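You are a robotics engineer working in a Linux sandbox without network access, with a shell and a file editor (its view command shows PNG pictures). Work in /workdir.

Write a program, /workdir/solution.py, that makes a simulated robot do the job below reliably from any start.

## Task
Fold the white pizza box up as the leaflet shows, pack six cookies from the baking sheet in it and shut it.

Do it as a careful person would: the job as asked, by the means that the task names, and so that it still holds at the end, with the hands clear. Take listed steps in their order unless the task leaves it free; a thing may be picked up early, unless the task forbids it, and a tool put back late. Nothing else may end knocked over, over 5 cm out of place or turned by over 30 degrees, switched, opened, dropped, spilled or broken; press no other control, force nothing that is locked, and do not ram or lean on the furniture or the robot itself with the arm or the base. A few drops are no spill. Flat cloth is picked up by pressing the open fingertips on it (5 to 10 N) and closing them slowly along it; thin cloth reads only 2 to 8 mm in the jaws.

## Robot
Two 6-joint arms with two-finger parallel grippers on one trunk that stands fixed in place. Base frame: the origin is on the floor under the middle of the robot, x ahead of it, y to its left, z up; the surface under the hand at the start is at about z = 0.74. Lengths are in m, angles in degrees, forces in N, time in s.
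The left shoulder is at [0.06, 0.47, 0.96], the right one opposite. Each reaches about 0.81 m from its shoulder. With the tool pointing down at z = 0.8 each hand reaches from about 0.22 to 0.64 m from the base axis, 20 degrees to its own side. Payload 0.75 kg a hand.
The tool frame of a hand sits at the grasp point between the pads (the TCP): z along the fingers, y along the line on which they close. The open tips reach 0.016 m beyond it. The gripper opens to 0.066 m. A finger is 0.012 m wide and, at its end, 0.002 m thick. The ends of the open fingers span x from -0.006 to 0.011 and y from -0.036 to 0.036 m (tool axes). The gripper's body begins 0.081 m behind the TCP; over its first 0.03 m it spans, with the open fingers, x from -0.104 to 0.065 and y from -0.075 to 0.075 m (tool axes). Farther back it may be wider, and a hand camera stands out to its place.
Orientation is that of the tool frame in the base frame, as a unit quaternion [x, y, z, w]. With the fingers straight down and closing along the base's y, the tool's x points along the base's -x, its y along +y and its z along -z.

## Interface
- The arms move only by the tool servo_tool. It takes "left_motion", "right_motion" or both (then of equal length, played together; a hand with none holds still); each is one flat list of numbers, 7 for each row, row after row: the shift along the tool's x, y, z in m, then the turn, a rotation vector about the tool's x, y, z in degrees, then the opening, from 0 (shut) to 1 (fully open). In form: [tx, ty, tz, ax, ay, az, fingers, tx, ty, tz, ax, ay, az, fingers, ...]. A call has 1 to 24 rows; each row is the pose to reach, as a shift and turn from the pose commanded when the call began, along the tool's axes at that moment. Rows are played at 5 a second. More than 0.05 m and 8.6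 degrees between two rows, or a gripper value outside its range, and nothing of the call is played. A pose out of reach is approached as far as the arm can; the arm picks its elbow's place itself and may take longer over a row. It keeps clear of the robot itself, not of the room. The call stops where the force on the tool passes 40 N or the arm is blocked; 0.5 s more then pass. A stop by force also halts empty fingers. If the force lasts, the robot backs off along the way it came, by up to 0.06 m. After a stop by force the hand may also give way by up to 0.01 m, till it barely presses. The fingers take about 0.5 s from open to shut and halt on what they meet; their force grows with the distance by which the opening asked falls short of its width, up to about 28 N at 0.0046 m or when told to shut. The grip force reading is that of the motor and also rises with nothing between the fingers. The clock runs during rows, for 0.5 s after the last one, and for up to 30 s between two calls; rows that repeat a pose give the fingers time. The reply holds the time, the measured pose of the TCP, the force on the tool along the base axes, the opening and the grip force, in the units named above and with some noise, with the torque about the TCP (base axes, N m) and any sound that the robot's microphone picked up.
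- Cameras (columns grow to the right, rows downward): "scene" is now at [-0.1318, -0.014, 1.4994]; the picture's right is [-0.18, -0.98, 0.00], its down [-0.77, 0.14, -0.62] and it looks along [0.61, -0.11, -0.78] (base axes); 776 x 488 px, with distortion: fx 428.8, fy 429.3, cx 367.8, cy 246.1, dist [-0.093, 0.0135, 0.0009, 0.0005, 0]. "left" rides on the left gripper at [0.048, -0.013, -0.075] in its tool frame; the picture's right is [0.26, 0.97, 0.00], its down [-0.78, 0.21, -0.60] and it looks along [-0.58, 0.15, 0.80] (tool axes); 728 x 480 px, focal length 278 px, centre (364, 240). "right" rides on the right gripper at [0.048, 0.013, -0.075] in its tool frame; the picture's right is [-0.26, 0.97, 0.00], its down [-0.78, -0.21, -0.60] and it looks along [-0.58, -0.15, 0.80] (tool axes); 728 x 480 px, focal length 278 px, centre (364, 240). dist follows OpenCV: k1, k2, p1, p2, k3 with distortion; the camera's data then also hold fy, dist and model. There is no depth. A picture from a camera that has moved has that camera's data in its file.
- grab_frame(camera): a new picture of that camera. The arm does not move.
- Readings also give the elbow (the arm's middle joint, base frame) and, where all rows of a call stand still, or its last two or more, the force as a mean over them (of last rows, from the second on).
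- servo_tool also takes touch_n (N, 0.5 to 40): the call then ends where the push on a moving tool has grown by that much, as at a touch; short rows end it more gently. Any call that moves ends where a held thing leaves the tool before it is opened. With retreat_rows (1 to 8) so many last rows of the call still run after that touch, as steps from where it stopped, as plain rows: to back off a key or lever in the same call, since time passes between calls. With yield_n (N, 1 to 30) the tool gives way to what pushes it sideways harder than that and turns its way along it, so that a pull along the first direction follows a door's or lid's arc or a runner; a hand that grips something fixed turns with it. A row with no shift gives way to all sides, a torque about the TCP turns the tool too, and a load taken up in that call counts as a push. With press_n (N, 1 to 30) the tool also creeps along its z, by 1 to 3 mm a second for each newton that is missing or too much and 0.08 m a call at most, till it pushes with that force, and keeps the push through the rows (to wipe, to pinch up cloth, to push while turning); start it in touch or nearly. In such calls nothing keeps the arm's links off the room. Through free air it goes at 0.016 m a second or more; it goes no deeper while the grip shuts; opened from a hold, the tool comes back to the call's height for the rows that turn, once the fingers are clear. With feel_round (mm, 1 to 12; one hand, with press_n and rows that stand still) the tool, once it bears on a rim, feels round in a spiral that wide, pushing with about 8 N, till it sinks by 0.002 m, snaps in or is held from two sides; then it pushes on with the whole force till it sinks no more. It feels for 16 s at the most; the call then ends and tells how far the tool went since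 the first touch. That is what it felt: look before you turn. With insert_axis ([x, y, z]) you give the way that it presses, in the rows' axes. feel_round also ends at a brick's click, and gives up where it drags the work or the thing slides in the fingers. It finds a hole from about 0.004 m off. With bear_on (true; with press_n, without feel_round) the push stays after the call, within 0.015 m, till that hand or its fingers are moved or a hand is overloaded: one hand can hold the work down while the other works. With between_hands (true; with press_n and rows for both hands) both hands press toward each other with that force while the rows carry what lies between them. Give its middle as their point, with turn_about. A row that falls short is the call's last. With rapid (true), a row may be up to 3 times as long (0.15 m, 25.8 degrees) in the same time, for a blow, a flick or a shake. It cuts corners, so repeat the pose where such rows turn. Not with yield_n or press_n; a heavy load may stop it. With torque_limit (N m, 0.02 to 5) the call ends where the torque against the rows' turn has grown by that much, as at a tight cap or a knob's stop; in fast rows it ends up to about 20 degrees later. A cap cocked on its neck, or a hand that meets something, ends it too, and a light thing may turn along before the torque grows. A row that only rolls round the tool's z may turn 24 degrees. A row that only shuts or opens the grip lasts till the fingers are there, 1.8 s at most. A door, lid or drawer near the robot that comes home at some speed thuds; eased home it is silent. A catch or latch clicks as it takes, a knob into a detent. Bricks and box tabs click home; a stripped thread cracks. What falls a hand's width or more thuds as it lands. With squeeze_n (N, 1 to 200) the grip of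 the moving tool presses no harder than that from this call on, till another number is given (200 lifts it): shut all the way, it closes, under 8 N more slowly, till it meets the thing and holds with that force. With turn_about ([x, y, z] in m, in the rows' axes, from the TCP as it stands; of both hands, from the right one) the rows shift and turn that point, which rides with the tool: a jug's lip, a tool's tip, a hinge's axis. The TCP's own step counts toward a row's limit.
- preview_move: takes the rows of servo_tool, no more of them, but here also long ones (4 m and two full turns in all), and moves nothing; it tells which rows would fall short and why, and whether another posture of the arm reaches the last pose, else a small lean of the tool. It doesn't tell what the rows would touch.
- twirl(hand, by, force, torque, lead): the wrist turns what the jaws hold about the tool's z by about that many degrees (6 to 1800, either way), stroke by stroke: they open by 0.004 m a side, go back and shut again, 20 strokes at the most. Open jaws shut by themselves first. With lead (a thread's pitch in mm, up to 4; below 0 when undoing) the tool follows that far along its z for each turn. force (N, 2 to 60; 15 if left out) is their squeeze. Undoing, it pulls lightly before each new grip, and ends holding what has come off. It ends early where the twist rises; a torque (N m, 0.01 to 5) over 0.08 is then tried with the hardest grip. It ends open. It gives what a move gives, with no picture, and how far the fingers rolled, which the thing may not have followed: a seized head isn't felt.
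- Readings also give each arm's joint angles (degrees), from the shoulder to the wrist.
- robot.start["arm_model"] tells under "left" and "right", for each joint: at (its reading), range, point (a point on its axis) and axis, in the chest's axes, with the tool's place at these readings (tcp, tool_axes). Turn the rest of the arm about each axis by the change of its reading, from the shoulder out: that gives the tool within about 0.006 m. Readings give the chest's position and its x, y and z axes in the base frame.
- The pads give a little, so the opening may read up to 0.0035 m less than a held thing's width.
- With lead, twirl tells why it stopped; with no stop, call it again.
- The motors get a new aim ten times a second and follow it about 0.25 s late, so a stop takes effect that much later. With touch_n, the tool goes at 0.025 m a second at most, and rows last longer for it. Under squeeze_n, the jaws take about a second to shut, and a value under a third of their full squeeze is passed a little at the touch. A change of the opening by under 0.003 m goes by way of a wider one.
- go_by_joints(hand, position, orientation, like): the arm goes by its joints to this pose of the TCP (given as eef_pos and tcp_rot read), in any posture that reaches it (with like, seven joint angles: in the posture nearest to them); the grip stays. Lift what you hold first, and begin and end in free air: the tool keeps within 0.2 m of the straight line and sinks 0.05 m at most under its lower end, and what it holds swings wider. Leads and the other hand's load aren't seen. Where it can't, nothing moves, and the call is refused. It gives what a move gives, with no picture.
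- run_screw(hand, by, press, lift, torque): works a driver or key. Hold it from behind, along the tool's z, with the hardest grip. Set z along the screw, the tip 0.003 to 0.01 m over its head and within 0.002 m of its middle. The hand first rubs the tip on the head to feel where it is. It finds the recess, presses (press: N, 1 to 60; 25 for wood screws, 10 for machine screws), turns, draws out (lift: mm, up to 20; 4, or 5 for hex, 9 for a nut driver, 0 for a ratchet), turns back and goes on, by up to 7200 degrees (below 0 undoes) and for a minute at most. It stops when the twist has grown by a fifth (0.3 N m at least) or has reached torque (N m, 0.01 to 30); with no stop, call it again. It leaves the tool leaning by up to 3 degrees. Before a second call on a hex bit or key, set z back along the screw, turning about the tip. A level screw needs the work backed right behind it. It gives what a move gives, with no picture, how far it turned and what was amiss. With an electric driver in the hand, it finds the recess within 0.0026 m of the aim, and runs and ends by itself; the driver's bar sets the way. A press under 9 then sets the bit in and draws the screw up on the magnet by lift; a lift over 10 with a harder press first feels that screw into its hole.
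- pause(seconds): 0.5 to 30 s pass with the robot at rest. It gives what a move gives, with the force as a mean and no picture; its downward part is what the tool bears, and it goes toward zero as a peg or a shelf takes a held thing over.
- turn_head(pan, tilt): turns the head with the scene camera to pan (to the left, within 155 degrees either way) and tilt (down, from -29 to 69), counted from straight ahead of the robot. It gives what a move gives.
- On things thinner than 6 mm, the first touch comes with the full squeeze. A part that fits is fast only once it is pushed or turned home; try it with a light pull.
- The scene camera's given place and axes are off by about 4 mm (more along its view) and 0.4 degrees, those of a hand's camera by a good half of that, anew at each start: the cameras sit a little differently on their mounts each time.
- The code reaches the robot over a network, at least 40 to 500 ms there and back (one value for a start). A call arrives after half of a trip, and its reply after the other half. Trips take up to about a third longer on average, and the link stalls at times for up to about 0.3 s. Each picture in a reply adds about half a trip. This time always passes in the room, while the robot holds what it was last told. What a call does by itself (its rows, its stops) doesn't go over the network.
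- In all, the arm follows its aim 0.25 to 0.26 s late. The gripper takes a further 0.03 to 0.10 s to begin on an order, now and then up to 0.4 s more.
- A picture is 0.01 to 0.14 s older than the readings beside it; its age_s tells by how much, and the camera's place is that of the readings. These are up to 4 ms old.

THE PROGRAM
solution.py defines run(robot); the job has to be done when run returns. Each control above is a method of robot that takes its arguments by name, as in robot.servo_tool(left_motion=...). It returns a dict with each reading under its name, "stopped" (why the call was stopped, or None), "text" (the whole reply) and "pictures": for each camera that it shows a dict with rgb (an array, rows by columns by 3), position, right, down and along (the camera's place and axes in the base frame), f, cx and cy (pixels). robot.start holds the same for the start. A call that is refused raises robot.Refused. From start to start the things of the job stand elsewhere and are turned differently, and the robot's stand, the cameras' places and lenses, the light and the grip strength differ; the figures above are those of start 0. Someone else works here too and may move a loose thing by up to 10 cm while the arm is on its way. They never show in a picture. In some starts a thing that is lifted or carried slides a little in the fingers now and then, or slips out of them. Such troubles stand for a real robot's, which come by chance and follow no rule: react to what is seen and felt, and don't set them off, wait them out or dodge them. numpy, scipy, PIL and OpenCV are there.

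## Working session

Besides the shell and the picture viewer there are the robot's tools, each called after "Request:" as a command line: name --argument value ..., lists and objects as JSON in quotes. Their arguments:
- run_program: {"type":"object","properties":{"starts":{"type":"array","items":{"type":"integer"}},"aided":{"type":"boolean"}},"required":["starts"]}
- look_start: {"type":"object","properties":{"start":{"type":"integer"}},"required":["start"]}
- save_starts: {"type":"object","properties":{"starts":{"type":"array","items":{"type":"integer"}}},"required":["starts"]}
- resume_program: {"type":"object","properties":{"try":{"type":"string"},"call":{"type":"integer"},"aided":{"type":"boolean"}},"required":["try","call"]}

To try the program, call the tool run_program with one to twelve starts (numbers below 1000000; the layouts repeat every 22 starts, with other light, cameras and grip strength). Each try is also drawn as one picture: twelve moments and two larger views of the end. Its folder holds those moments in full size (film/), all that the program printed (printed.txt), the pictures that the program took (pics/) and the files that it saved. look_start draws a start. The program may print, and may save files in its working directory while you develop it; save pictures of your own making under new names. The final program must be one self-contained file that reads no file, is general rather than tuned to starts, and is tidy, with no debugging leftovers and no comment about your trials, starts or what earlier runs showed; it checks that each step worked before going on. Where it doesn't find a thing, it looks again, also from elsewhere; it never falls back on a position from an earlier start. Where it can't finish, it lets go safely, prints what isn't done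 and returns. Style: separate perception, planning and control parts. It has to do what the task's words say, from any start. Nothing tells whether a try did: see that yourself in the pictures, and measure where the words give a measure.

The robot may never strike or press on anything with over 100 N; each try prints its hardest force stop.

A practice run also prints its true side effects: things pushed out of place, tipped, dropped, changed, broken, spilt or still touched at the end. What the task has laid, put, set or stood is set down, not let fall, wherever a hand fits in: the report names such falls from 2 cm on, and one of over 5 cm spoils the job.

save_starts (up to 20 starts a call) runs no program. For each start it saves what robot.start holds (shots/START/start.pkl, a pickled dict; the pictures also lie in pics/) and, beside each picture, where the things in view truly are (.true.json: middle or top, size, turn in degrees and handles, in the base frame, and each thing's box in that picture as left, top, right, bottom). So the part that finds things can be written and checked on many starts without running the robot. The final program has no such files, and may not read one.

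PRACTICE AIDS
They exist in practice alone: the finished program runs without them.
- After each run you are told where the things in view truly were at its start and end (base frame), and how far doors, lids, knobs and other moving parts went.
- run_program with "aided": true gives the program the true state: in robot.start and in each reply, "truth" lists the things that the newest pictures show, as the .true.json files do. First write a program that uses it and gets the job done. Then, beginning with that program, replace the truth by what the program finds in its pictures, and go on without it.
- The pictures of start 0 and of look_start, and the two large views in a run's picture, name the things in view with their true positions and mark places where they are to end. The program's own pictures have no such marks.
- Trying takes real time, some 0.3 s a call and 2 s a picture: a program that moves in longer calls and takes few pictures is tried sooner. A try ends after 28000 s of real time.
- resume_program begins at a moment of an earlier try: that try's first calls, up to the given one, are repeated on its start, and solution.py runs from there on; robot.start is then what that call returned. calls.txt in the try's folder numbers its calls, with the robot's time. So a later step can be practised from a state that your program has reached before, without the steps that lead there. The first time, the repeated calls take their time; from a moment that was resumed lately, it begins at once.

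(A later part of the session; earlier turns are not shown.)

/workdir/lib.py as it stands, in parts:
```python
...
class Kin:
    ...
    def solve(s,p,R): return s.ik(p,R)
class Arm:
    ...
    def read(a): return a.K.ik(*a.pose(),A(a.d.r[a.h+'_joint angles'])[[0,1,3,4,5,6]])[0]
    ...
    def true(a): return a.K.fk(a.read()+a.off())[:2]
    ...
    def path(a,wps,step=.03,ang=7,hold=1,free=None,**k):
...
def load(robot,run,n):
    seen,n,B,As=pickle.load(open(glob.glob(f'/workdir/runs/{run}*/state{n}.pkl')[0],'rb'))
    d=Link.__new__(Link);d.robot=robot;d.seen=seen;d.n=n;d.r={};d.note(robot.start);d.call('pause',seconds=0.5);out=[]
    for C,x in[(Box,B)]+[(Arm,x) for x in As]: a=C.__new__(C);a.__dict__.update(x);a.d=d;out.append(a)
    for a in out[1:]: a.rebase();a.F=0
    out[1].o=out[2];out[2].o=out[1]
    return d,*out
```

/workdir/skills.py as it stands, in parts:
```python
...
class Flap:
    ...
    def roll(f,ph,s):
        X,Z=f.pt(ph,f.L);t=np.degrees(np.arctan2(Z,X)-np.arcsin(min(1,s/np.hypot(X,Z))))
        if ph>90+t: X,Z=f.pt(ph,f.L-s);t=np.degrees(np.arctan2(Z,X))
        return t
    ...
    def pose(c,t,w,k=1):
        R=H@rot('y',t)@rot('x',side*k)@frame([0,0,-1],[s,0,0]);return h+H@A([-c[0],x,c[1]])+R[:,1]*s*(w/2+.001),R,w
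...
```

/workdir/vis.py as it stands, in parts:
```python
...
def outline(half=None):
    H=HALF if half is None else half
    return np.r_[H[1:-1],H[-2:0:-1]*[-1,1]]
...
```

View /workdir/v/b.png

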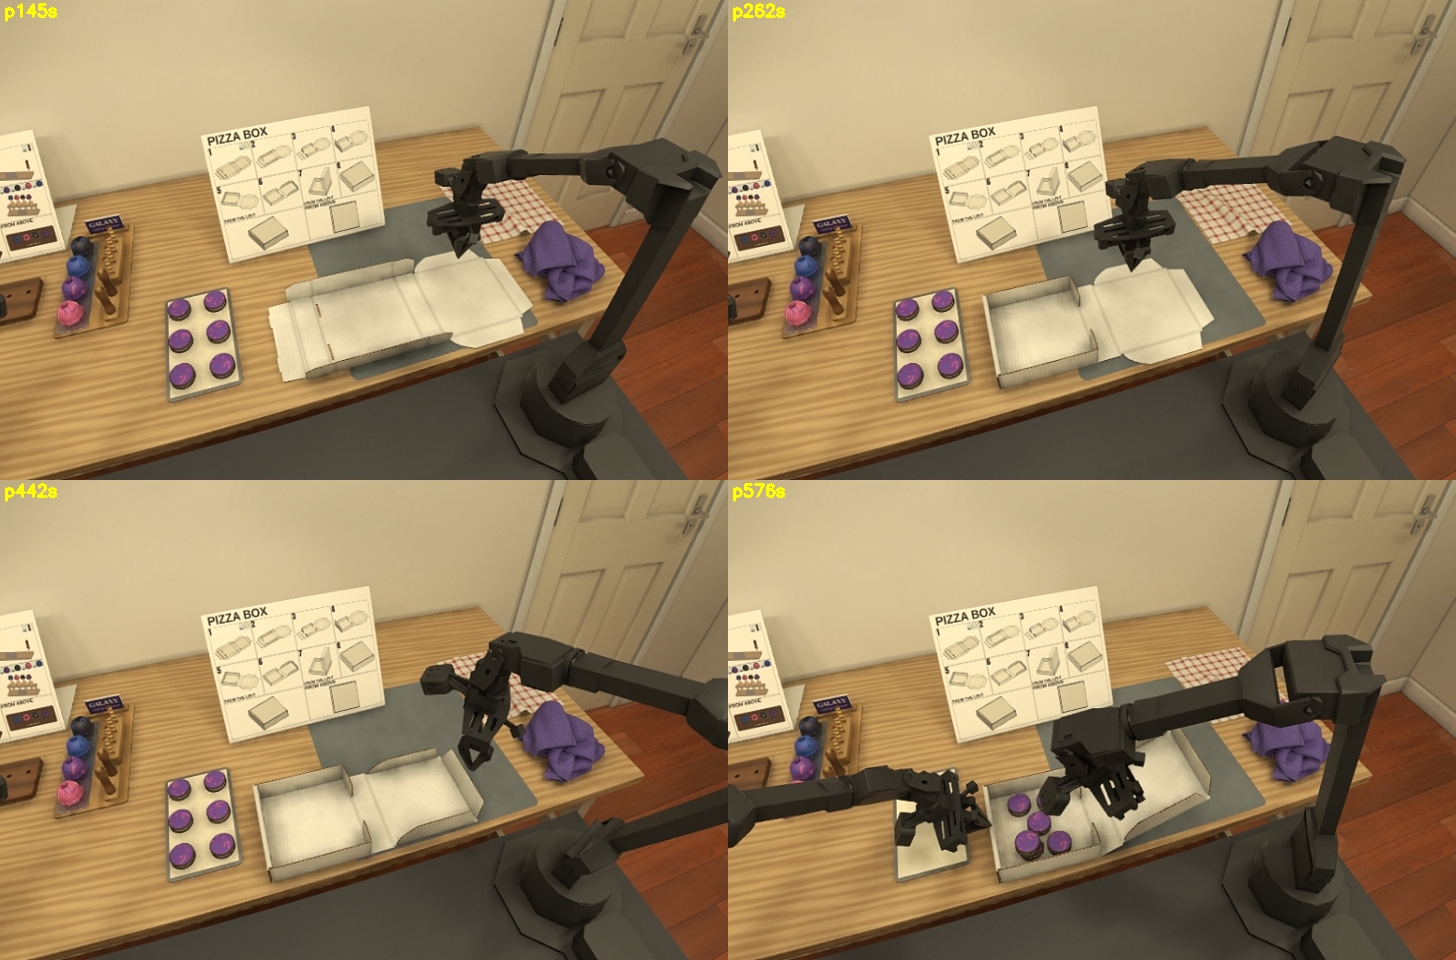

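View /workdir/v/a.png

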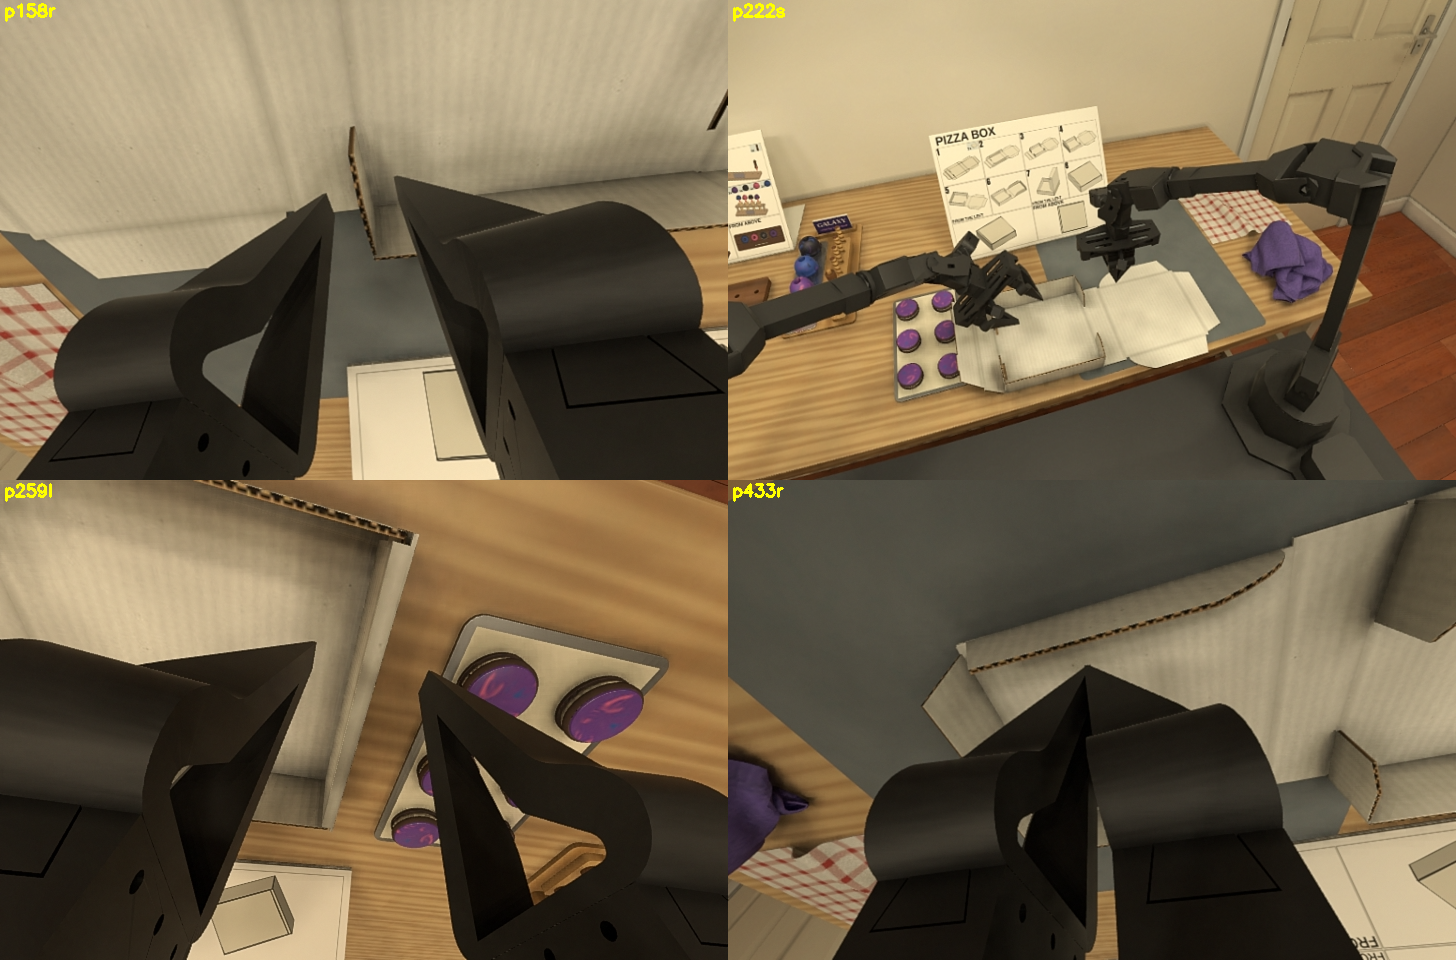

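```bash
cd /workdir; python3 - <<'E'
import cv2,numpy as np
ims=[]
for n in range(22):
    im=cv2.resize(cv2.imread(f'shots/{n}/pics/000_scene.png'),(388,244),interpolation=cv2.INTER_AREA);cv2.putText(im,str(n),(4,16),0,.55,(0,255,255),2);ims.append(im)
ims+=[ims[0]*0]*2
cv2.imwrite('v/a.png',np.vstack([np.hstack(ims[i:i+4]) for i in range(0,24,4)]))
import json
j=json.load(open('runs/056_start10/p145s.json'));print({k:v for k,v in j.items() if k!='r'});print(j['r'].keys());print(j['r']['truth'][0]);print([t for t in j['r']['truth'] if 'side' in t['name']][:1])
E
grep calib runs/056_start10/log.txt
```

```text
{'position': [-0.1277, -0.0244, 1.5095], 'right': [-0.2942, -0.9557, 0.0], 'down': [-0.6644, 0.2045, -0.7188], 'along': [0.687, -0.2115, -0.6952], 'f': 450.5, 'cx': 367.8, 'cy': 246.1, 'fy': 451.0, 'dist': [-0.093, 0.0135, 0.0009, 0.0005, 0.0], 'model': 'radial', 'age_s': 0.079}
dict_keys(['stopped', 'clock', 'left_eef_pos', 'left_tcp_rot', 'left_force', 'left_moment', 'left_gripper_width', 'left_grip_force', 'left_joint angles', 'left_elbow', 'right_eef_pos', 'right_tcp_rot', 'right_force', 'right_moment', 'right_gripper_width', 'right_grip_force', 'right_joint angles', 'right_elbow', 'chest position', 'chest axes', 'head pan, tilt', 'truth', 'taken', 'left_mean force', 'right_mean force', "right joints allow a turn about the tool's z of", "left joints allow a turn about the tool's z of"])
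{'name': 'white pizza box', 'centre': [0.388, -0.245, 0.742], 'size': [0.193, 0.203, 0.003], 'yaw': 179.0, 'tilt': 0, 'foot_top_z': [0.74, 0.743]}
[{'name': 'white pizza box inside', 'top': [0.388, -0.247, 0.743], 'size': [0.166, 0.166], 'yaw': 179.0}]
calib right 216 0.14 [0.7 -0.7 0.3 -0.8 -0.5 -2.5 0.0 -0.1 0.0 -0.0 0.0 -0.0]
calib right 96 0.25 [0.6 -0.7 0.7 -0.8 -0.8 -2.6 0.8 -0.2 -0.9 -0.0 0.0 0.0]
calib right 114 0.11 [0.2 -0.8 0.9 -0.8 -1.3 -3.0 3.0 1.2 -0.8 0.0 -0.1 -0.1]
calib right 109 0.24 [0.3 -0.8 0.9 -0.8 -1.3 -2.9 2.8 1.1 -1.2 -0.0 -0.1 -0.1]
calib right 55 0.17 [0.2 -0.9 1.2 -0.9 -1.5 -3.0 2.2 1.2 -2.0 0.1 -0.0 -0.0]
calib [0.2 -0.6 1.3 -0.9 -1.9 -3.0 2.3 1.4 -4.3 0.0 0.0 -0.0]
calib left 141 0.11 [1.0 -0.1 -0.1 -2.3 1.0 3.7 -0.1 -0.0 0.0 0.0 0.0 0.0]
calib left 123 0.08 [0.8 0.1 -0.7 -2.3 1.5 3.6 -0.8 -1.1 0.6 0.0 0.0 0.0]
calib left 185 0.13 [0.8 0.5 -1.3 -2.1 1.7 3.4 -0.5 -1.0 0.5 -0.0 0.1 0.1]
calib [0.8 1.5 -2.7 -2.1 2.1 3.4 -1.1 -1.5 -3.0 -0.1 0.1 0.1]
```

View /workdir/v/a.png

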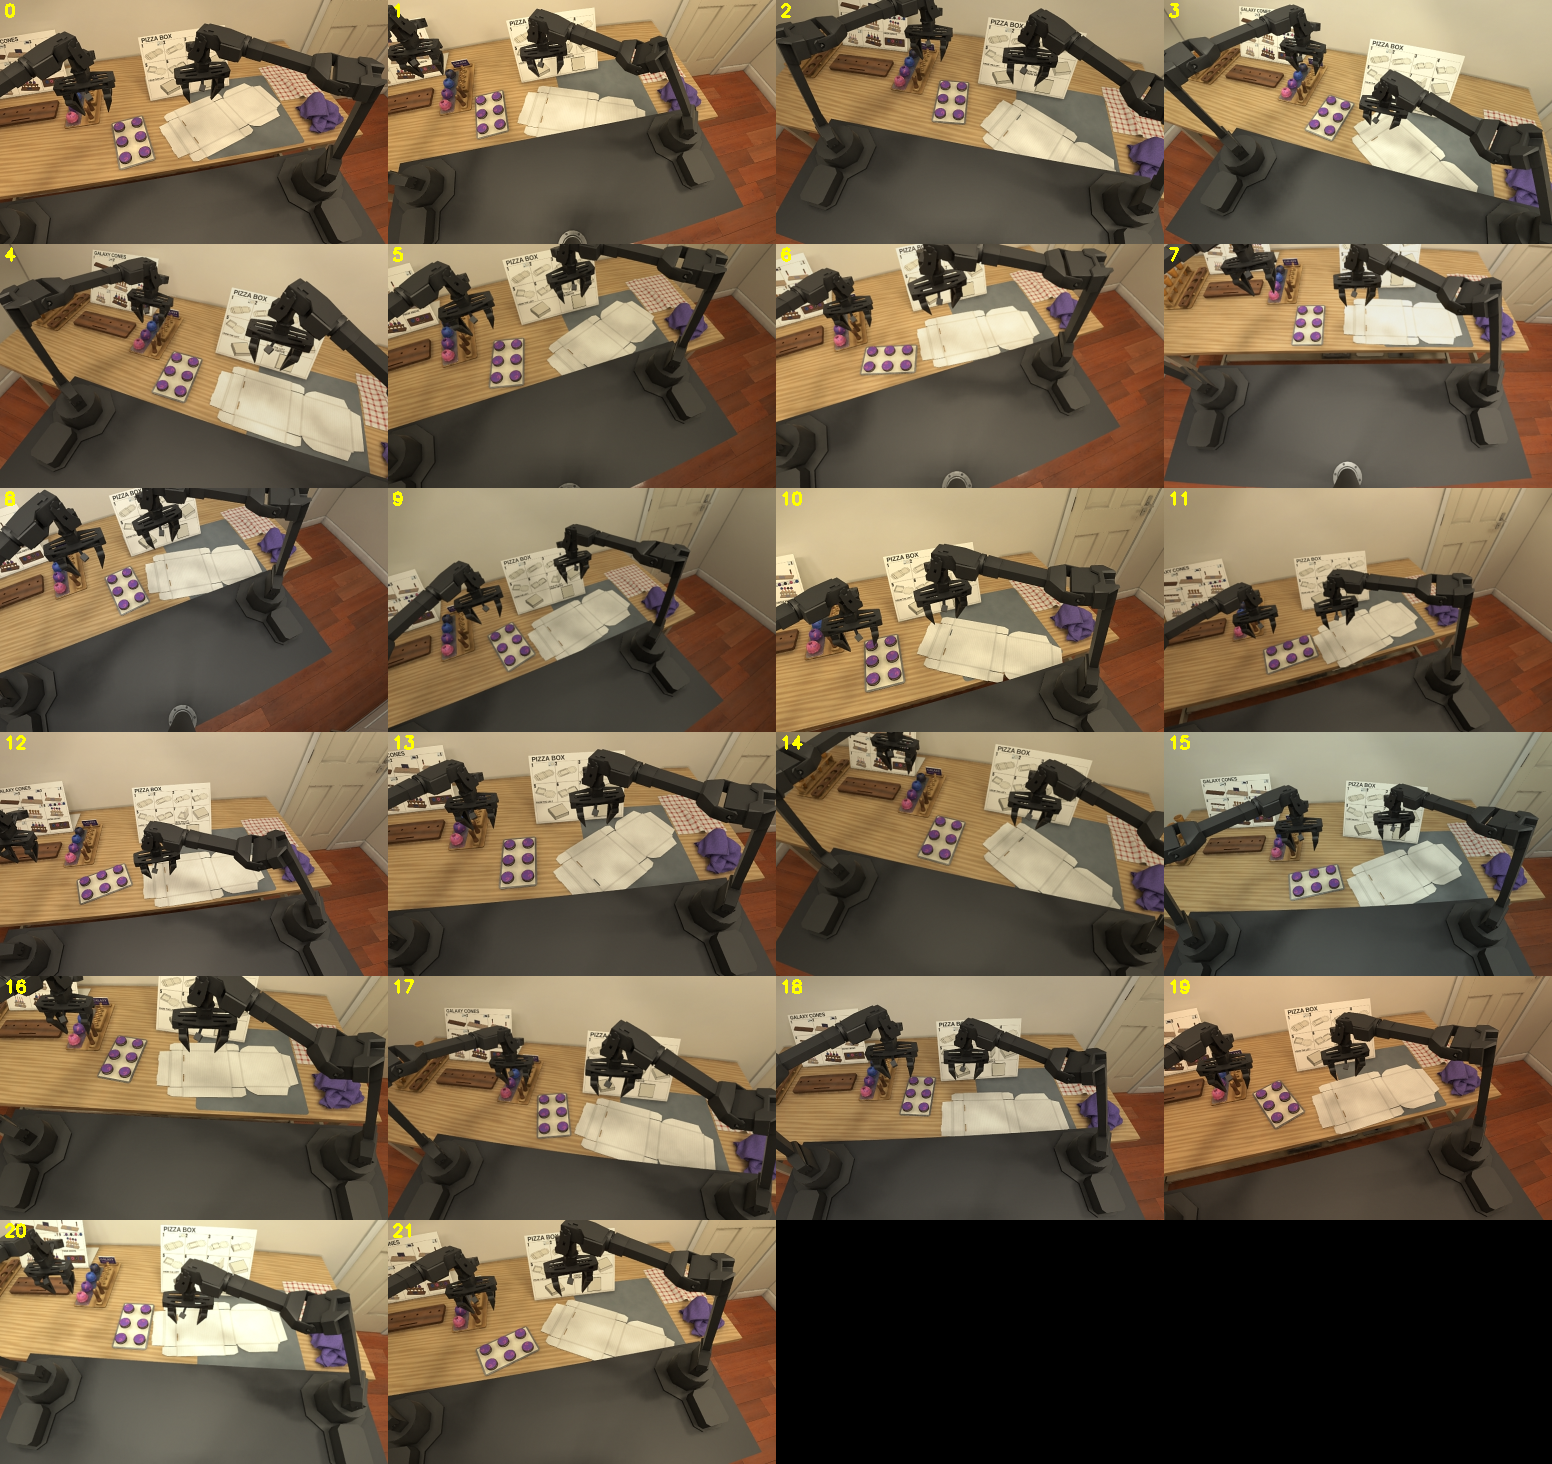

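```bash
mkdir -p /workdir/src; cd /workdir; cat > src/a_geometry.py <<'E'
"""Fold the pizza box up, pack six cookies in it and shut it.

The parts are: geometry, perception, control, planning, and the steps of the job.
Lengths are in metres and angles in degrees, unless a name or a comment says mm.
"""
import itertools
import math
from collections import namedtuple

import cv2
import numpy as np
from scipy.optimize import least_squares
from scipy.spatial.transform import Rotation

# ============================================================================
# Geometry
# ============================================================================

MM = 1e-3
TABLE = 0.74
HALF_CARD = 1.5 * MM
UP = np.array([0.0, 0.0, 1.0])
DOWN = np.diag([-1.0, 1.0, -1.0])       # the tool's axes with the fingers straight down
PLATE_EDGE, PLATE_TOP = 0.15, 0.84      # the plate that carries the arms overhangs the table


class Setback(Exception):
    """A step did not go as planned."""


def vec(*values):
    return np.array(values, float)


def sin(angle):
    return np.sin(np.radians(angle))


def cos(angle):
    return np.cos(np.radians(angle))


def unit(v):
    v = np.asarray(v, float)
    return v / (np.linalg.norm(v, axis=-1, keepdims=True) + 1e-12)


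def dot(a, b):
    return (a * b).sum(-1)


def cross(a, b):
    return a[..., [1, 2, 0]] * b[..., [2, 0, 1]] - a[..., [2, 0, 1]] * b[..., [1, 2, 0]]


def rot_x(angle):
    c, s = math.cos(math.radians(angle)), math.sin(math.radians(angle))
    return np.array([[1, 0, 0], [0, c, -s], [0, s, c]])


def rot_y(angle):
    c, s = math.cos(math.radians(angle)), math.sin(math.radians(angle))
    return np.array([[c, 0, s], [0, 1, 0], [-s, 0, c]])


def rot_z(angle):
    c, s = math.cos(math.radians(angle)), math.sin(math.radians(angle))
    return np.array([[c, -s, 0], [s, c, 0], [0, 0, 1]])


def turn(rotation_vector):
    return cv2.Rodrigues(np.radians(np.asarray(rotation_vector, float)))[0]


def turn_of(axes):
    return Rotation.from_matrix(axes).as_rotvec(degrees=True)


def tool_axes(fingers, closing):
    """The tool's axes, given where the fingers point and the line on which they close."""
    z = unit(fingers)
    y = unit(closing - z * dot(z, np.asarray(closing)))
    return np.c_[cross(y, z), y, z]


# The blank in mm: the origin is the middle of the bottom, and y points to the lid.
# Each panel turns about a line through `hinge` and lies toward `heading` while flat.
Panel = namedtuple("Panel", "parent hinge heading length outline")


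def both_halves(half):
    return half + [(-x, y) for x, y in reversed(half)]


def cut_blank():
    panels = {
        "bottom": Panel(None, (0, 0), 0, 0, both_halves([(96.5, -101.5), (96.5, 101.5)])),
        "front": Panel("bottom", (0, -101.5), -90, 48.2, both_halves([(98, -149.7), (98, -101.5)])),
        "rim": Panel("front", (0, -149.7), -90, 6.9, both_halves([(96, -156.6), (96, -149.7)])),
        "inner": Panel("rim", (0, -156.6), -90, 47, both_halves([(90.8, -203.6), (93.3, -156.6)])),
        "back": Panel("bottom", (0, 101.5), 90, 48.5, both_halves([(98, 101.5), (98, 150)])),
        "lid": Panel("back", (0, 150), 90, 192.5, both_halves([(92, 150), (92, 342.5)])),
        "flap": Panel("lid", (0, 342.5), 90, 40.9, both_halves([(89, 342.5), (75.8, 383.4)])),
    }
    side = [(96.5, -98), (144.6, -98), (144.6, 98), (96.5, 98)]
    front_ear = [(99, -98), (99, -158.8), (132.6, -158.8), (142.6, -140), (142.6, -98)]
    back_ear = [(142.6, 98), (142.6, 137), (132.6, 155.6), (100, 155.6), (100, 98)]
    wing = [(92, 156.5), (103, 161.6), (113.5, 171), (123.5, 184.5), (132, 202), (132, 323), (92, 337)]
    for hand, s, heading in (("right", 1, 0), ("left", -1, 180)):
        def mirror(outline):
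            return [(s * x, y) for x, y in outline[::s]]
        panels[hand + " side"] = Panel("bottom", (s * 96.5, 0), heading, 48.1, mirror(side))
        panels[hand + " front ear"] = Panel(hand + " side", (s * 120.8, -98), -90, 60.8, mirror(front_ear))
        panels[hand + " back ear"] = Panel(hand + " side", (s * 120.8, 98), 90, 57.6, mirror(back_ear))
        panels[hand + " wing"] = Panel("lid", (s * 92, 260), heading, 40, mirror(wing))
    return panels


PANELS = cut_blank()
NAMES = list(PANELS)
CREASES = NAMES[1:]


def ancestry(name):
    return [] if name == "bottom" else [name] + ancestry(PANELS[name].parent)


class Box:
    """Where the box lies on the table and how far each crease is bent."""

    def __init__(self, x, y, yaw, angles=None):
        self.x, self.y, self.yaw = x, y, yaw
        self.angles = dict.fromkeys(NAMES, 0.0) | (angles or {})
        self.middle = vec(x, y, TABLE + HALF_CARD)
        self.axes = rot_z(yaw)

    def placed(self, x, y, yaw):
        return Box(x, y, yaw, self.angles)

    def bent(self, angles):
        return Box(self.x, self.y, self.yaw, self.angles | angles)

    def at(self, x, y, z):
        """A point given in mm along the bottom's axes."""
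        return self.middle + self.axes @ vec(x, y, z) * MM

    def hinge(self, name):
        """A point on the panel's crease, and axes with x along the unbent panel and y along the crease."""
        panel = PANELS[name]
        origin, axes = self.frame(panel.parent)
        return origin + axes @ vec(*panel.hinge, 0) * MM, axes @ rot_z(panel.heading)

    def frame(self, name):
        """The origin and axes that take a point of the flat blank to where that panel has it now."""
        if name == "bottom":
            return self.middle, self.axes
        panel = PANELS[name]
        point, axes = self.hinge(name)
        axes = axes @ rot_y(-self.angles[name]) @ rot_z(-panel.heading)
        return point - axes @ vec(*panel.hinge, 0) * MM, axes

    def frames(self):
        origins, axes = zip(*map(self.frame, NAMES))
        return np.array(origins), np.array(axes)

    def point(self, name, x, y, z=0):
        """Where a point of a panel is, given in mm on the flat blank."""
        origin, axes = self.frame(name)
        return origin + axes @ vec(x, y, z) * MM

E
cat > src/b_perception.py <<'E'

# ============================================================================
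# Perception
# ============================================================================

class View:
    """One picture, with the best known place of its camera and how unsure that is (m, degrees)."""

    def __init__(self, picture, position, axes, slack):
        self.position, self.axes, self.slack = position, axes, slack
        self.focal = picture["f"]
        self.centre = vec(picture["cx"], picture["cy"]) - 0.5
        self.rgb = np.ascontiguousarray(picture["rgb"])
        if "dist" in picture:
            self.rgb = self.straightened(picture)
        shade = cv2.GaussianBlur(np.log(self.rgb[..., ::2].astype(np.float32) + 12), (0, 0), 0.6)
        self.slopes = np.dstack([cv2.Sobel(shade, -1, 1, 0), cv2.Sobel(shade, -1, 0, 1)]) / 4
        light = self.rgb.max(2)
        arms = (light < 0.3 * np.percentile(light[::4, ::4], 98)).astype(np.uint8)
        grain = np.ones((5, 5) if "dist" in picture else (11, 11))
        arms = cv2.morphologyEx(arms, cv2.MORPH_OPEN, grain)
        self.clear = 1 - cv2.dilate(arms, np.ones((7, 7))).astype(np.float32)

    def straightened(self, picture):
        (cx, cy), f = self.centre, self.focal
        lens = np.array([[f, 0, cx], [0, picture["fy"], cy], [0, 0, 1]])
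        ideal = np.array([[f, 0, cx], [0, f, cy], [0, 0, 1]])
        maps = cv2.initUndistortRectifyMap(lens, np.array(picture["dist"]), None, ideal,
                                           self.rgb.shape[1::-1], cv2.CV_32FC1)
        return cv2.remap(self.rgb, *maps, cv2.INTER_CUBIC)

    def project(self, points):
        local = (points - self.position) @ self.axes
        depth = np.maximum(local[..., 2], 1e-3)
        return local[..., :2] / depth[..., None] * self.focal + self.centre, depth

    def ray(self, pixels):
        flat = (pixels - self.centre) / self.focal
        return unit(np.concatenate([flat, np.ones_like(flat[..., :1])], -1) @ self.axes.T)

    def on_plane(self, pixels, height):
        rays = self.ray(pixels)
        return self.position + rays * ((height - self.position[2]) / np.minimum(rays[..., 2:], -1e-3))

    def behind_plate(self, points):
        share = (PLATE_TOP - points[..., 2]) / (self.position[2] - points[..., 2])
        x = points[..., 0] + share * (self.position[0] - points[..., 0])
        return (self.position[0] < PLATE_EDGE) & (x < PLATE_EDGE + 0.006)

    def shows(self, points):
        pixels, depth = self.project(points)
        return (sample(self.clear, pixels[:, None])[:, 0] > 0.5) & (depth > 0.03) & ~self.behind_plate(points)


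def sample(image, pixels):
    if not pixels.size:
        return np.zeros(pixels.shape[:2] + image.shape[2:])
    return cv2.remap(image, pixels.astype(np.float32), None, cv2.INTER_LINEAR)


def trace_blank(step=7):
    """Points along the blank's edges: place, outward direction, panel, and the panel beyond a crease or -1."""
    rows = []

    def trace(outline, own, creases):
        for a, b in zip(np.array(outline, float), np.roll(outline, -1, 0)):
            length = np.linalg.norm(b - a)
            out = vec(b[1] - a[1], a[0] - b[0]) / length
            beyond = [n for n in creases if abs(dot(out, rot_z(PANELS[n].heading)[:2, 0])) > 0.99
                      and abs(dot(out, a - PANELS[n].hinge)) < 1]
            count = round(length / (step * (1.6 if beyond else 1)))
            if beyond != [own]:
                rows.extend([*(a + (b - a) * (i + 0.5) / count) * MM, 0, *out, 0, NAMES.index(own),
                             NAMES.index(beyond[0]) if beyond else -1] for i in range(count))

    for name, panel in PANELS.items():
        trace(panel.outline, name, [n for n in CREASES if name in (n, PANELS[n].parent)])
    for x in (-71, 34.5):
        trace([(x, -96.7), (x, -92.5), (x + 36.5, -92.5), (x + 36.5, -96.7)], "bottom", [])
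    rows = np.array(rows)
    return rows[:, :3], rows[:, 3:6], rows[:, 6].astype(int), rows[:, 7].astype(int)


def fence_panels():
    """Each panel as half planes (a, b, c), with a x + b y < c inside."""
    fences = np.zeros((len(NAMES), 7, 3)) + [0, 0, 1]
    for i, panel in enumerate(PANELS.values()):
        corners = np.array(panel.outline) * MM
        out = unit((np.roll(corners, -1, 0) - corners)[:, ::-1] * [1, -1])
        fences[i, :len(corners)] = np.c_[out, dot(out, corners)]
    return fences


EDGE_POINT, EDGE_OUT, EDGE_PANEL, EDGE_BEYOND = trace_blank()
FENCES = fence_panels()
MOVES_WITH = np.array([[crease in ancestry(name) for crease in CREASES] for name in NAMES])

# `across` points from the white face over the edge; `cut` edges are darker than the face beside them.
Edges = namedtuple("Edges", "point across pixel normal depth cut weight panel")


def crossings(view, points, own, origins, axes):
    """Whether another panel hides each point, and whether one lies behind it."""
    eye = np.einsum("pij,pi->pj", axes, view.position - origins)[:, None]
    local = (points[None] - origins[:, None]) @ axes
    ray = unit(eye - local)
    reach = -local[..., 2] / np.where(np.abs(ray[..., 2]) < 1e-6, 1e-6, ray[..., 2])
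    hit = local[..., :2] + reach[..., None] * ray[..., :2]
    outside = (hit @ FENCES[..., :2].transpose(0, 2, 1) - FENCES[:, None, :, 2]).max(2)
    other = (np.arange(len(NAMES))[:, None, None] != own).all(2)
    return (other & (outside < MM) & (reach > 2 * MM)).any(0), (other & (outside < 0) & (reach < -MM)).any(0)


def expected_edges(view, box, skip=(), masked=True):
    """The edges that this view should show of the box, without the panels that ride on the creases in `skip`."""
    origins, axes = box.frames()
    loose = MOVES_WITH[:, [CREASES.index(name) for name in skip]].any(1)
    pick = ~loose[EDGE_PANEL] & ((EDGE_BEYOND < 0) | ~loose[EDGE_BEYOND])
    panel, beyond = EDGE_PANEL[pick], EDGE_BEYOND[pick]
    point = np.einsum("nij,nj->ni", axes[panel], EDGE_POINT[pick]) + origins[panel]
    out = np.einsum("nij,nj->ni", axes[panel], EDGE_OUT[pick])
    onward = np.einsum("nij,nj->ni", axes[beyond], EDGE_OUT[pick])
    face = axes[panel][..., 2]
    sight = unit(view.position - point)
    across = cross(cross(face, out), sight)
    length = np.linalg.norm(across, axis=1)
    across = unit(across) * np.sign(dot(across, out))[:, None]
    crease = beyond >= 0
    cut = ~crease & (dot(out, sight) > 0.12)
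    offset = np.where(crease, 1, np.abs(dot(face, across)) * np.where(dot(out, sight) > 0, -1, 1))
    shift = across * (offset * HALF_CARD)[:, None]
    hidden, white = crossings(view, point - shift * cut[:, None], np.c_[panel, beyond], origins, axes)
    keep = ~hidden & (length > 0.3) & (~crease | (dot(onward, across) < -0.1) & (dot(out, across) > 0.1))
    if masked:
        keep &= view.shows(point)
    weight = length * np.where(white & ~cut, 0.25, np.where(crease, 0.7, 1))
    far = keep & cut & white
    point = np.r_[(point + shift)[keep], (point - shift)[far]]
    across = np.r_[across[keep], -across[far]]
    pixel, depth = view.project(point)
    return Edges(point, across, pixel, unit(across @ view.axes[:, :2]), depth,
                 *(np.r_[column[keep], column[far]] for column in (cut, weight, panel)))


def contrast(slopes, normal, cut):
    """The step from card to what lies beyond: darker in blue, or of another hue where no cut edge shows."""
    red = -(slopes[..., 0] * normal[..., 0] + slopes[..., 2] * normal[..., 1])
    blue = -(slopes[..., 1] * normal[..., 0] + slopes[..., 3] * normal[..., 1])
    return np.maximum(blue, np.where(cut, 0, np.abs(blue - red)))


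def belief(step):
    return step ** 2 / (step ** 2 + 0.11 ** 2)


def profiles(view, edges, reach):
    """The contrast along each edge's normal, out to `reach` pixels either way."""
    offsets = np.arange(-math.ceil(reach), math.ceil(reach) + 1.0)
    pixels = edges.pixel[:, None] + offsets[:, None] * edges.normal[:, None]
    steps = contrast(sample(view.slopes, pixels), edges.normal[:, None], edges.cut[:, None])
    return offsets, steps * sample(view.clear, pixels)


def reach_in(view, edges, blur):
    """An error of `blur` metres in pixels."""
    return np.clip(blur * view.focal / edges.depth, 1.2, 16)


def support(views, box, blur=MM, skip=()):
    """For each panel, the weight of its edges that the pictures bear out and of all that they should show."""
    found, shown = np.zeros((2, len(NAMES)))
    for view in views:
        edges = expected_edges(view, box, skip)
        reach = reach_in(view, edges, blur)
        offsets, steps = profiles(view, edges, 1.5 * reach.max(initial=1))
        best = (belief(steps) * np.exp(-0.5 * (offsets / reach[:, None]) ** 2)).max(1)
        found += np.bincount(edges.panel, best * edges.weight, len(NAMES))
        shown += np.bincount(edges.panel, edges.weight, len(NAMES))
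    return found, shown


def merit(views, box, blur=MM, skip=()):
    found, shown = support(views, box, blur, skip)
    return found.sum() - 0.35 * shown.sum()


def edge_equations(view, box, blur, skip):
    """Offsets of the seen edges (m), their weights, and their slopes by box pose, creases and camera pose."""
    edges = expected_edges(view, box, skip)
    reach = reach_in(view, edges, blur)
    offsets, steps = profiles(view, edges, 2 * reach.max(initial=1) + 1)
    peak = (steps[:, 1:-1] >= steps[:, :-2]) & (steps[:, 1:-1] >= steps[:, 2:])
    worth = peak * belief(steps[:, 1:-1] * 0.5) * np.exp(-0.5 * (offsets[1:-1] / reach[:, None]) ** 2)
    rows, best = np.arange(len(steps)), worth.argmax(1) + 1
    before, top, after = (steps[rows, best + i] for i in (-1, 0, 1))
    shift = offsets[best] + np.clip(0.5 * (before - after) / np.minimum(before - 2 * top + after, -1e-6), -0.5, 0.5)
    seen = view.ray(edges.pixel + shift[:, None] * edges.normal)
    lever = edges.point - view.position
    gap = dot(seen, edges.across) * np.linalg.norm(lever, axis=1)
    noise = np.hypot(0.6 * edges.depth / view.focal, max(0.6 * MM, blur / 3))
    weight = edges.weight * belief(top) * (worth.max(1) > 0.02) / (noise ** 2 + gap ** 2) / 3
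    degree = math.radians(1)
    by_pose = np.c_[edges.across[:, :2], cross(edges.point - box.middle, edges.across)[:, 2] * degree]
    by_crease = np.stack([cross(edges.across, edges.point - point) @ axes[:, 1] * degree
                          for point, axes in map(box.hinge, CREASES)], 1) * MOVES_WITH[edges.panel]
    by_camera = -np.c_[edges.across, cross(lever, edges.across) * degree]
    return gap, weight, np.c_[by_pose, by_crease], by_camera


def fit_box(views, box, freedom, blurs, skip=(), play=(0.02, 0.02, 4)):
    """Pull the box and the cameras onto the seen edges; `freedom` is how far each crease may be off.

    Returns the box and the spread that is left in x, y, yaw and each crease.
    """
    own = 3 + len(CREASES)
    spreads = np.r_[play, [freedom.get(name, 0.01) for name in CREASES],
                    np.concatenate([np.repeat(view.slack, 3) for view in views])]
    change = np.zeros(len(spreads))
    for blur in blurs:
        normal, pull = np.diag(spreads ** -2.0), -change / spreads ** 2
        for i, view in enumerate(views):
            gap, weight, by_box, by_camera = edge_equations(view, box, blur, skip)
            slopes = np.zeros((len(gap), len(spreads)))
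            slopes[:, :own], slopes[:, own + 6 * i:own + 6 * i + 6] = by_box, by_camera
            normal += slopes.T @ (slopes * weight[:, None])
            pull += slopes.T @ (weight * gap)
        step = np.linalg.solve(normal, pull)
        change += step
        box = Box(box.x + step[0], box.y + step[1], box.yaw + step[2],
                  {name: max(box.angles[name] + d, -8) for name, d in zip(CREASES, step[3:own])})
        for view, d in zip(views, step[own:].reshape(-1, 6)):
            view.position, view.axes = view.position + d[:3], turn(d[3:]) @ view.axes
    spread = np.sqrt(np.diag(np.linalg.inv(normal)))
    return box, dict(zip(["x", "y", "yaw"] + CREASES, spread))


def search_box(view, box, radius, yaws, skip=(), count=3):
    """The likeliest places for a box of this shape within `radius` of where it was."""
    headings = np.arange(12) * 30
    maps = np.array([cv2.GaussianBlur(cv2.dilate(belief(contrast(view.slopes, vec(cos(h), sin(h)), False)),
                                                 np.ones((3, 3))), (3, 3), 0) for h in headings])
    maps = (maps - 0.4) * view.clear
    maps[:, [0, -1]] = maps[:, :, [0, -1]] = 0
    line = np.arange(-radius, radius + MM, 5 * MM)
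    shifts = np.array([(x, y, 0) for x in line for y in line if math.hypot(x, y) <= radius + MM])
    results = []
    for yaw in yaws:
        edges = expected_edges(view, box.placed(box.x, box.y, yaw), skip, masked=False)
        pick = np.flatnonzero(edges.weight > 0.4)[::2]
        points = (edges.point[pick] + shifts[:, None]).astype(np.float32)
        pixels = np.clip(np.rint(view.project(points)[0]), 0, vec(*maps.shape[:0:-1]) - 1).astype(int)
        heading = np.rint(np.degrees(np.arctan2(*edges.normal[pick].T[::-1])) / 30).astype(int) % 12
        votes = (maps[heading, pixels[..., 1], pixels[..., 0]] * ~view.behind_plate(points)) @ edges.weight[pick]
        results += [(votes[i], box.x + shifts[i, 0], box.y + shifts[i, 1], yaw) for i in np.argsort(-votes)[:12]]
    places = []
    for _, x, y, yaw in sorted(results, reverse=True):
        if all(math.hypot(x - p.x, y - p.y) + abs(yaw - p.yaw) * 3 * MM > 0.016 for p in places):
            places.append(box.placed(x, y, yaw))
    return places[:count]

E
cat > build.py <<'E'
import glob
open('job.py','w').write(''.join(open(f).read() for f in sorted(glob.glob('/workdir/src/*.py'))).rstrip()+'\n')
E
cat > pt.py <<'E'
import sys,json,pickle,glob,time,re;sys.path.insert(0,'/workdir')
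from job import *
np.set_printoptions(precision=2,suppress=True,linewidth=200)
SH={'rs':'right side','ls':'left side','rfe':'right front ear','lfe':'left front ear','rbe':'right back ear','lbe':'left back ear','fw':'front','wt':'rim','iw':'inner','bw':'back','l':'lid','rlw':'right wing','llw':'left wing','lf':'flap'}
def loadpic(f):
    c=json.load(open(f+'.json'));c['rgb']=cv2.imread(f+'.png')[...,::-1].copy();return c
def nominal(c): return np.array(c['position'],float),Rotation.from_matrix(np.array([c['right'],c['down'],c['along']]).T).as_matrix()
def draw(view,box,zoom=2,crop=True):
    im=cv2.resize(view.rgb[...,::-1],None,fx=zoom,fy=zoom,interpolation=cv2.INTER_CUBIC);e=expected_edges(view,box)
    for p,c,w in zip(e.pixel,e.cut,e.weight): cv2.circle(im,tuple(np.round(((p+.5)*zoom-.5)*8).astype(int)),7,(0,0,255) if c else (0,200,0) if w>.3 else (255,0,0),-1,cv2.LINE_AA,3)
    if crop and len(e.pixel):
        c=np.clip((e.pixel.min(0)+e.pixel.max(0))/2*zoom,[364,240],np.array(im.shape[1::-1])-[364,240]).astype(int);im=im[c[1]-240:c[1]+240,c[0]-364:c[0]+364]
    return im
def sheet(ims,cols,f='v/a.png'):
    ims=[cv2.resize(i,ims[0].shape[1::-1]) for i in ims];ims+=[ims[0]*0]*(-len(ims)%cols);cv2.imwrite('/workdir/'+f,np.vstack([np.hstack(ims[i:i+cols]) for i in range(0,len(ims),cols)]))
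E
python3 build.py; cat > t20.py <<'E'
from pt import *
print(len(EDGE_POINT))
# plate edge by triangulation
rows=[]
for n in (1,2,3,5,7,8,9,13,14,15,18,20,21):
    c=loadpic(f'shots/{n}/pics/000_scene');v=View(c,*nominal(c),(.004,.4));xs=np.arange(.08,.22,.001);ys=np.linspace(-.15,.25,30)
    P=np.stack(np.broadcast_arrays(xs[None],ys[:,None],.84),-1);r=sample(v.rgb[...,0].astype(np.float32),v.project(P)[0]);g=np.median(np.diff(r,axis=1),0);k=np.abs(g).argmax();print(n,v.position,round(xs[k],3),round(g[k],1),end='; ')
print()
for n in range(22):
    c=loadpic(f'shots/{n}/pics/000_scene');T=[t for t in json.load(open(f'shots/{n}/pics/000_scene.true.json'))['things'] if t['name']=='white pizza box'];t0=time.time()
    v=View(c,*nominal(c),(.004,.4));out=[]
    for b in search_box(v,Box(.4,-.15,0),.25,range(120,240,3)):
        v.position,v.axes=nominal(c);b,s=fit_box([v],b,{},[8e-3,5e-3,3e-3,2e-3,1e-3,1e-3]);f,sh=support([v],b);out.append((merit([v],b),b,f.sum()/sh.sum()))
    m,b,q=max(out,key=lambda o:o[0]);print(n,[round(o[0]) for o in out],round(q,2),np.array([b.x*1e3,b.y*1e3,b.yaw])-([T[0]['centre'][0]*1e3,T[0]['centre'][1]*1e3,T[0]['yaw']%360] if T else 0),round(time.time()-t0,1))
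E
python3 t20.py
```

```text
527
1 [-0.14 -0.01  1.49] 0.18 38.9; 2 [-0.14  0.01  1.49] 0.172 34.5; 3 [-0.14  0.02  1.5 ] 0.177 36.1; 5 [-0.14 -0.02  1.49] 0.173 26.2; 7 [-0.15 -0.    1.48] 0.174 -5.6; 8 [-0.15 -0.03  1.48] 0.173 27.0; 9 [-0.14 -0.03  1.5 ] 0.177 22.1; 13 [-0.13 -0.01  1.49] 0.167 30.5; 14 [-0.14  0.02  1.49] 0.172 22.9; 15 [-0.13 -0.    1.5 ] 0.176 24.9; 18 [-0.13 -0.    1.5 ] 0.18 29.9; 20 [-0.14  0.    1.49] 0.174 25.8; 21 [-0.14 -0.01  1.49] 0.171 32.5; 
0 [163, 163, 163] 0.91 [ 0.61 -5.09 -0.03] 10.3
1 [111, 111, 2] 0.85 [11.46 -5.93  0.18] 7.9
2 [110, 110, 10] 0.88 [-6.34  1.15 -0.37] 8.4
3 [81, 81, 81] 0.89 [3.26 2.21 0.44] 11.1
4 [171, 171, 13] 0.9 [ 0.44 -3.24 -0.61] 8.9
5 [117, 117, 114] 0.88 [ 2.54  6.97 -0.23] 9.2
6 [148, 148, 148] 0.86 [ 4.77  4.83 -0.34] 8.9
7 [135, 135, 14] 0.83 [-2.55  6.87  0.19] 8.2
8 [134, 134, 134] 0.86 [-0.01  3.22 -0.07] 8.8
9 [138, 138, 138] 0.84 [ 3.66 -0.86 -0.22] 10.4
10 [141, 141, 141] 0.9 [ 3.52 12.44  0.32] 8.8
11 [134, 134, 134] 0.83 [4.91 0.34 0.02] 9.2
12 [114, 114, 113] 0.87 [-3.37  7.01 -0.2 ] 8.1
13 [138, 138, 138] 0.91 [-6.11 -5.56 -0.56] 10.3
14 [118, 118, 118] 0.87 [-0.58  1.33 -0.73] 13.4
15 [134, 134, 133] 0.88 [-5.1   1.23  0.18] 11.7
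16 [161, 161, 161] 0.9 [-0.25  3.38 -0.44] 9.9
17 [132, 132, 132] 0.87 [ 0.21 -1.2   0.92] 11.6
18 [106, 106, -1] 0.9 [ 7.75 -3.69  0.04] 9.0
19 [169, 169, 56] 0.91 [-1.95 -2.13 -0.41] 8.5
20 [125, 125, 11] 0.86 [-4.84 -2.56 -0.24] 13.0
21 [125, 125, 125] 0.86 [0.21 0.95 0.44] 9.7
```

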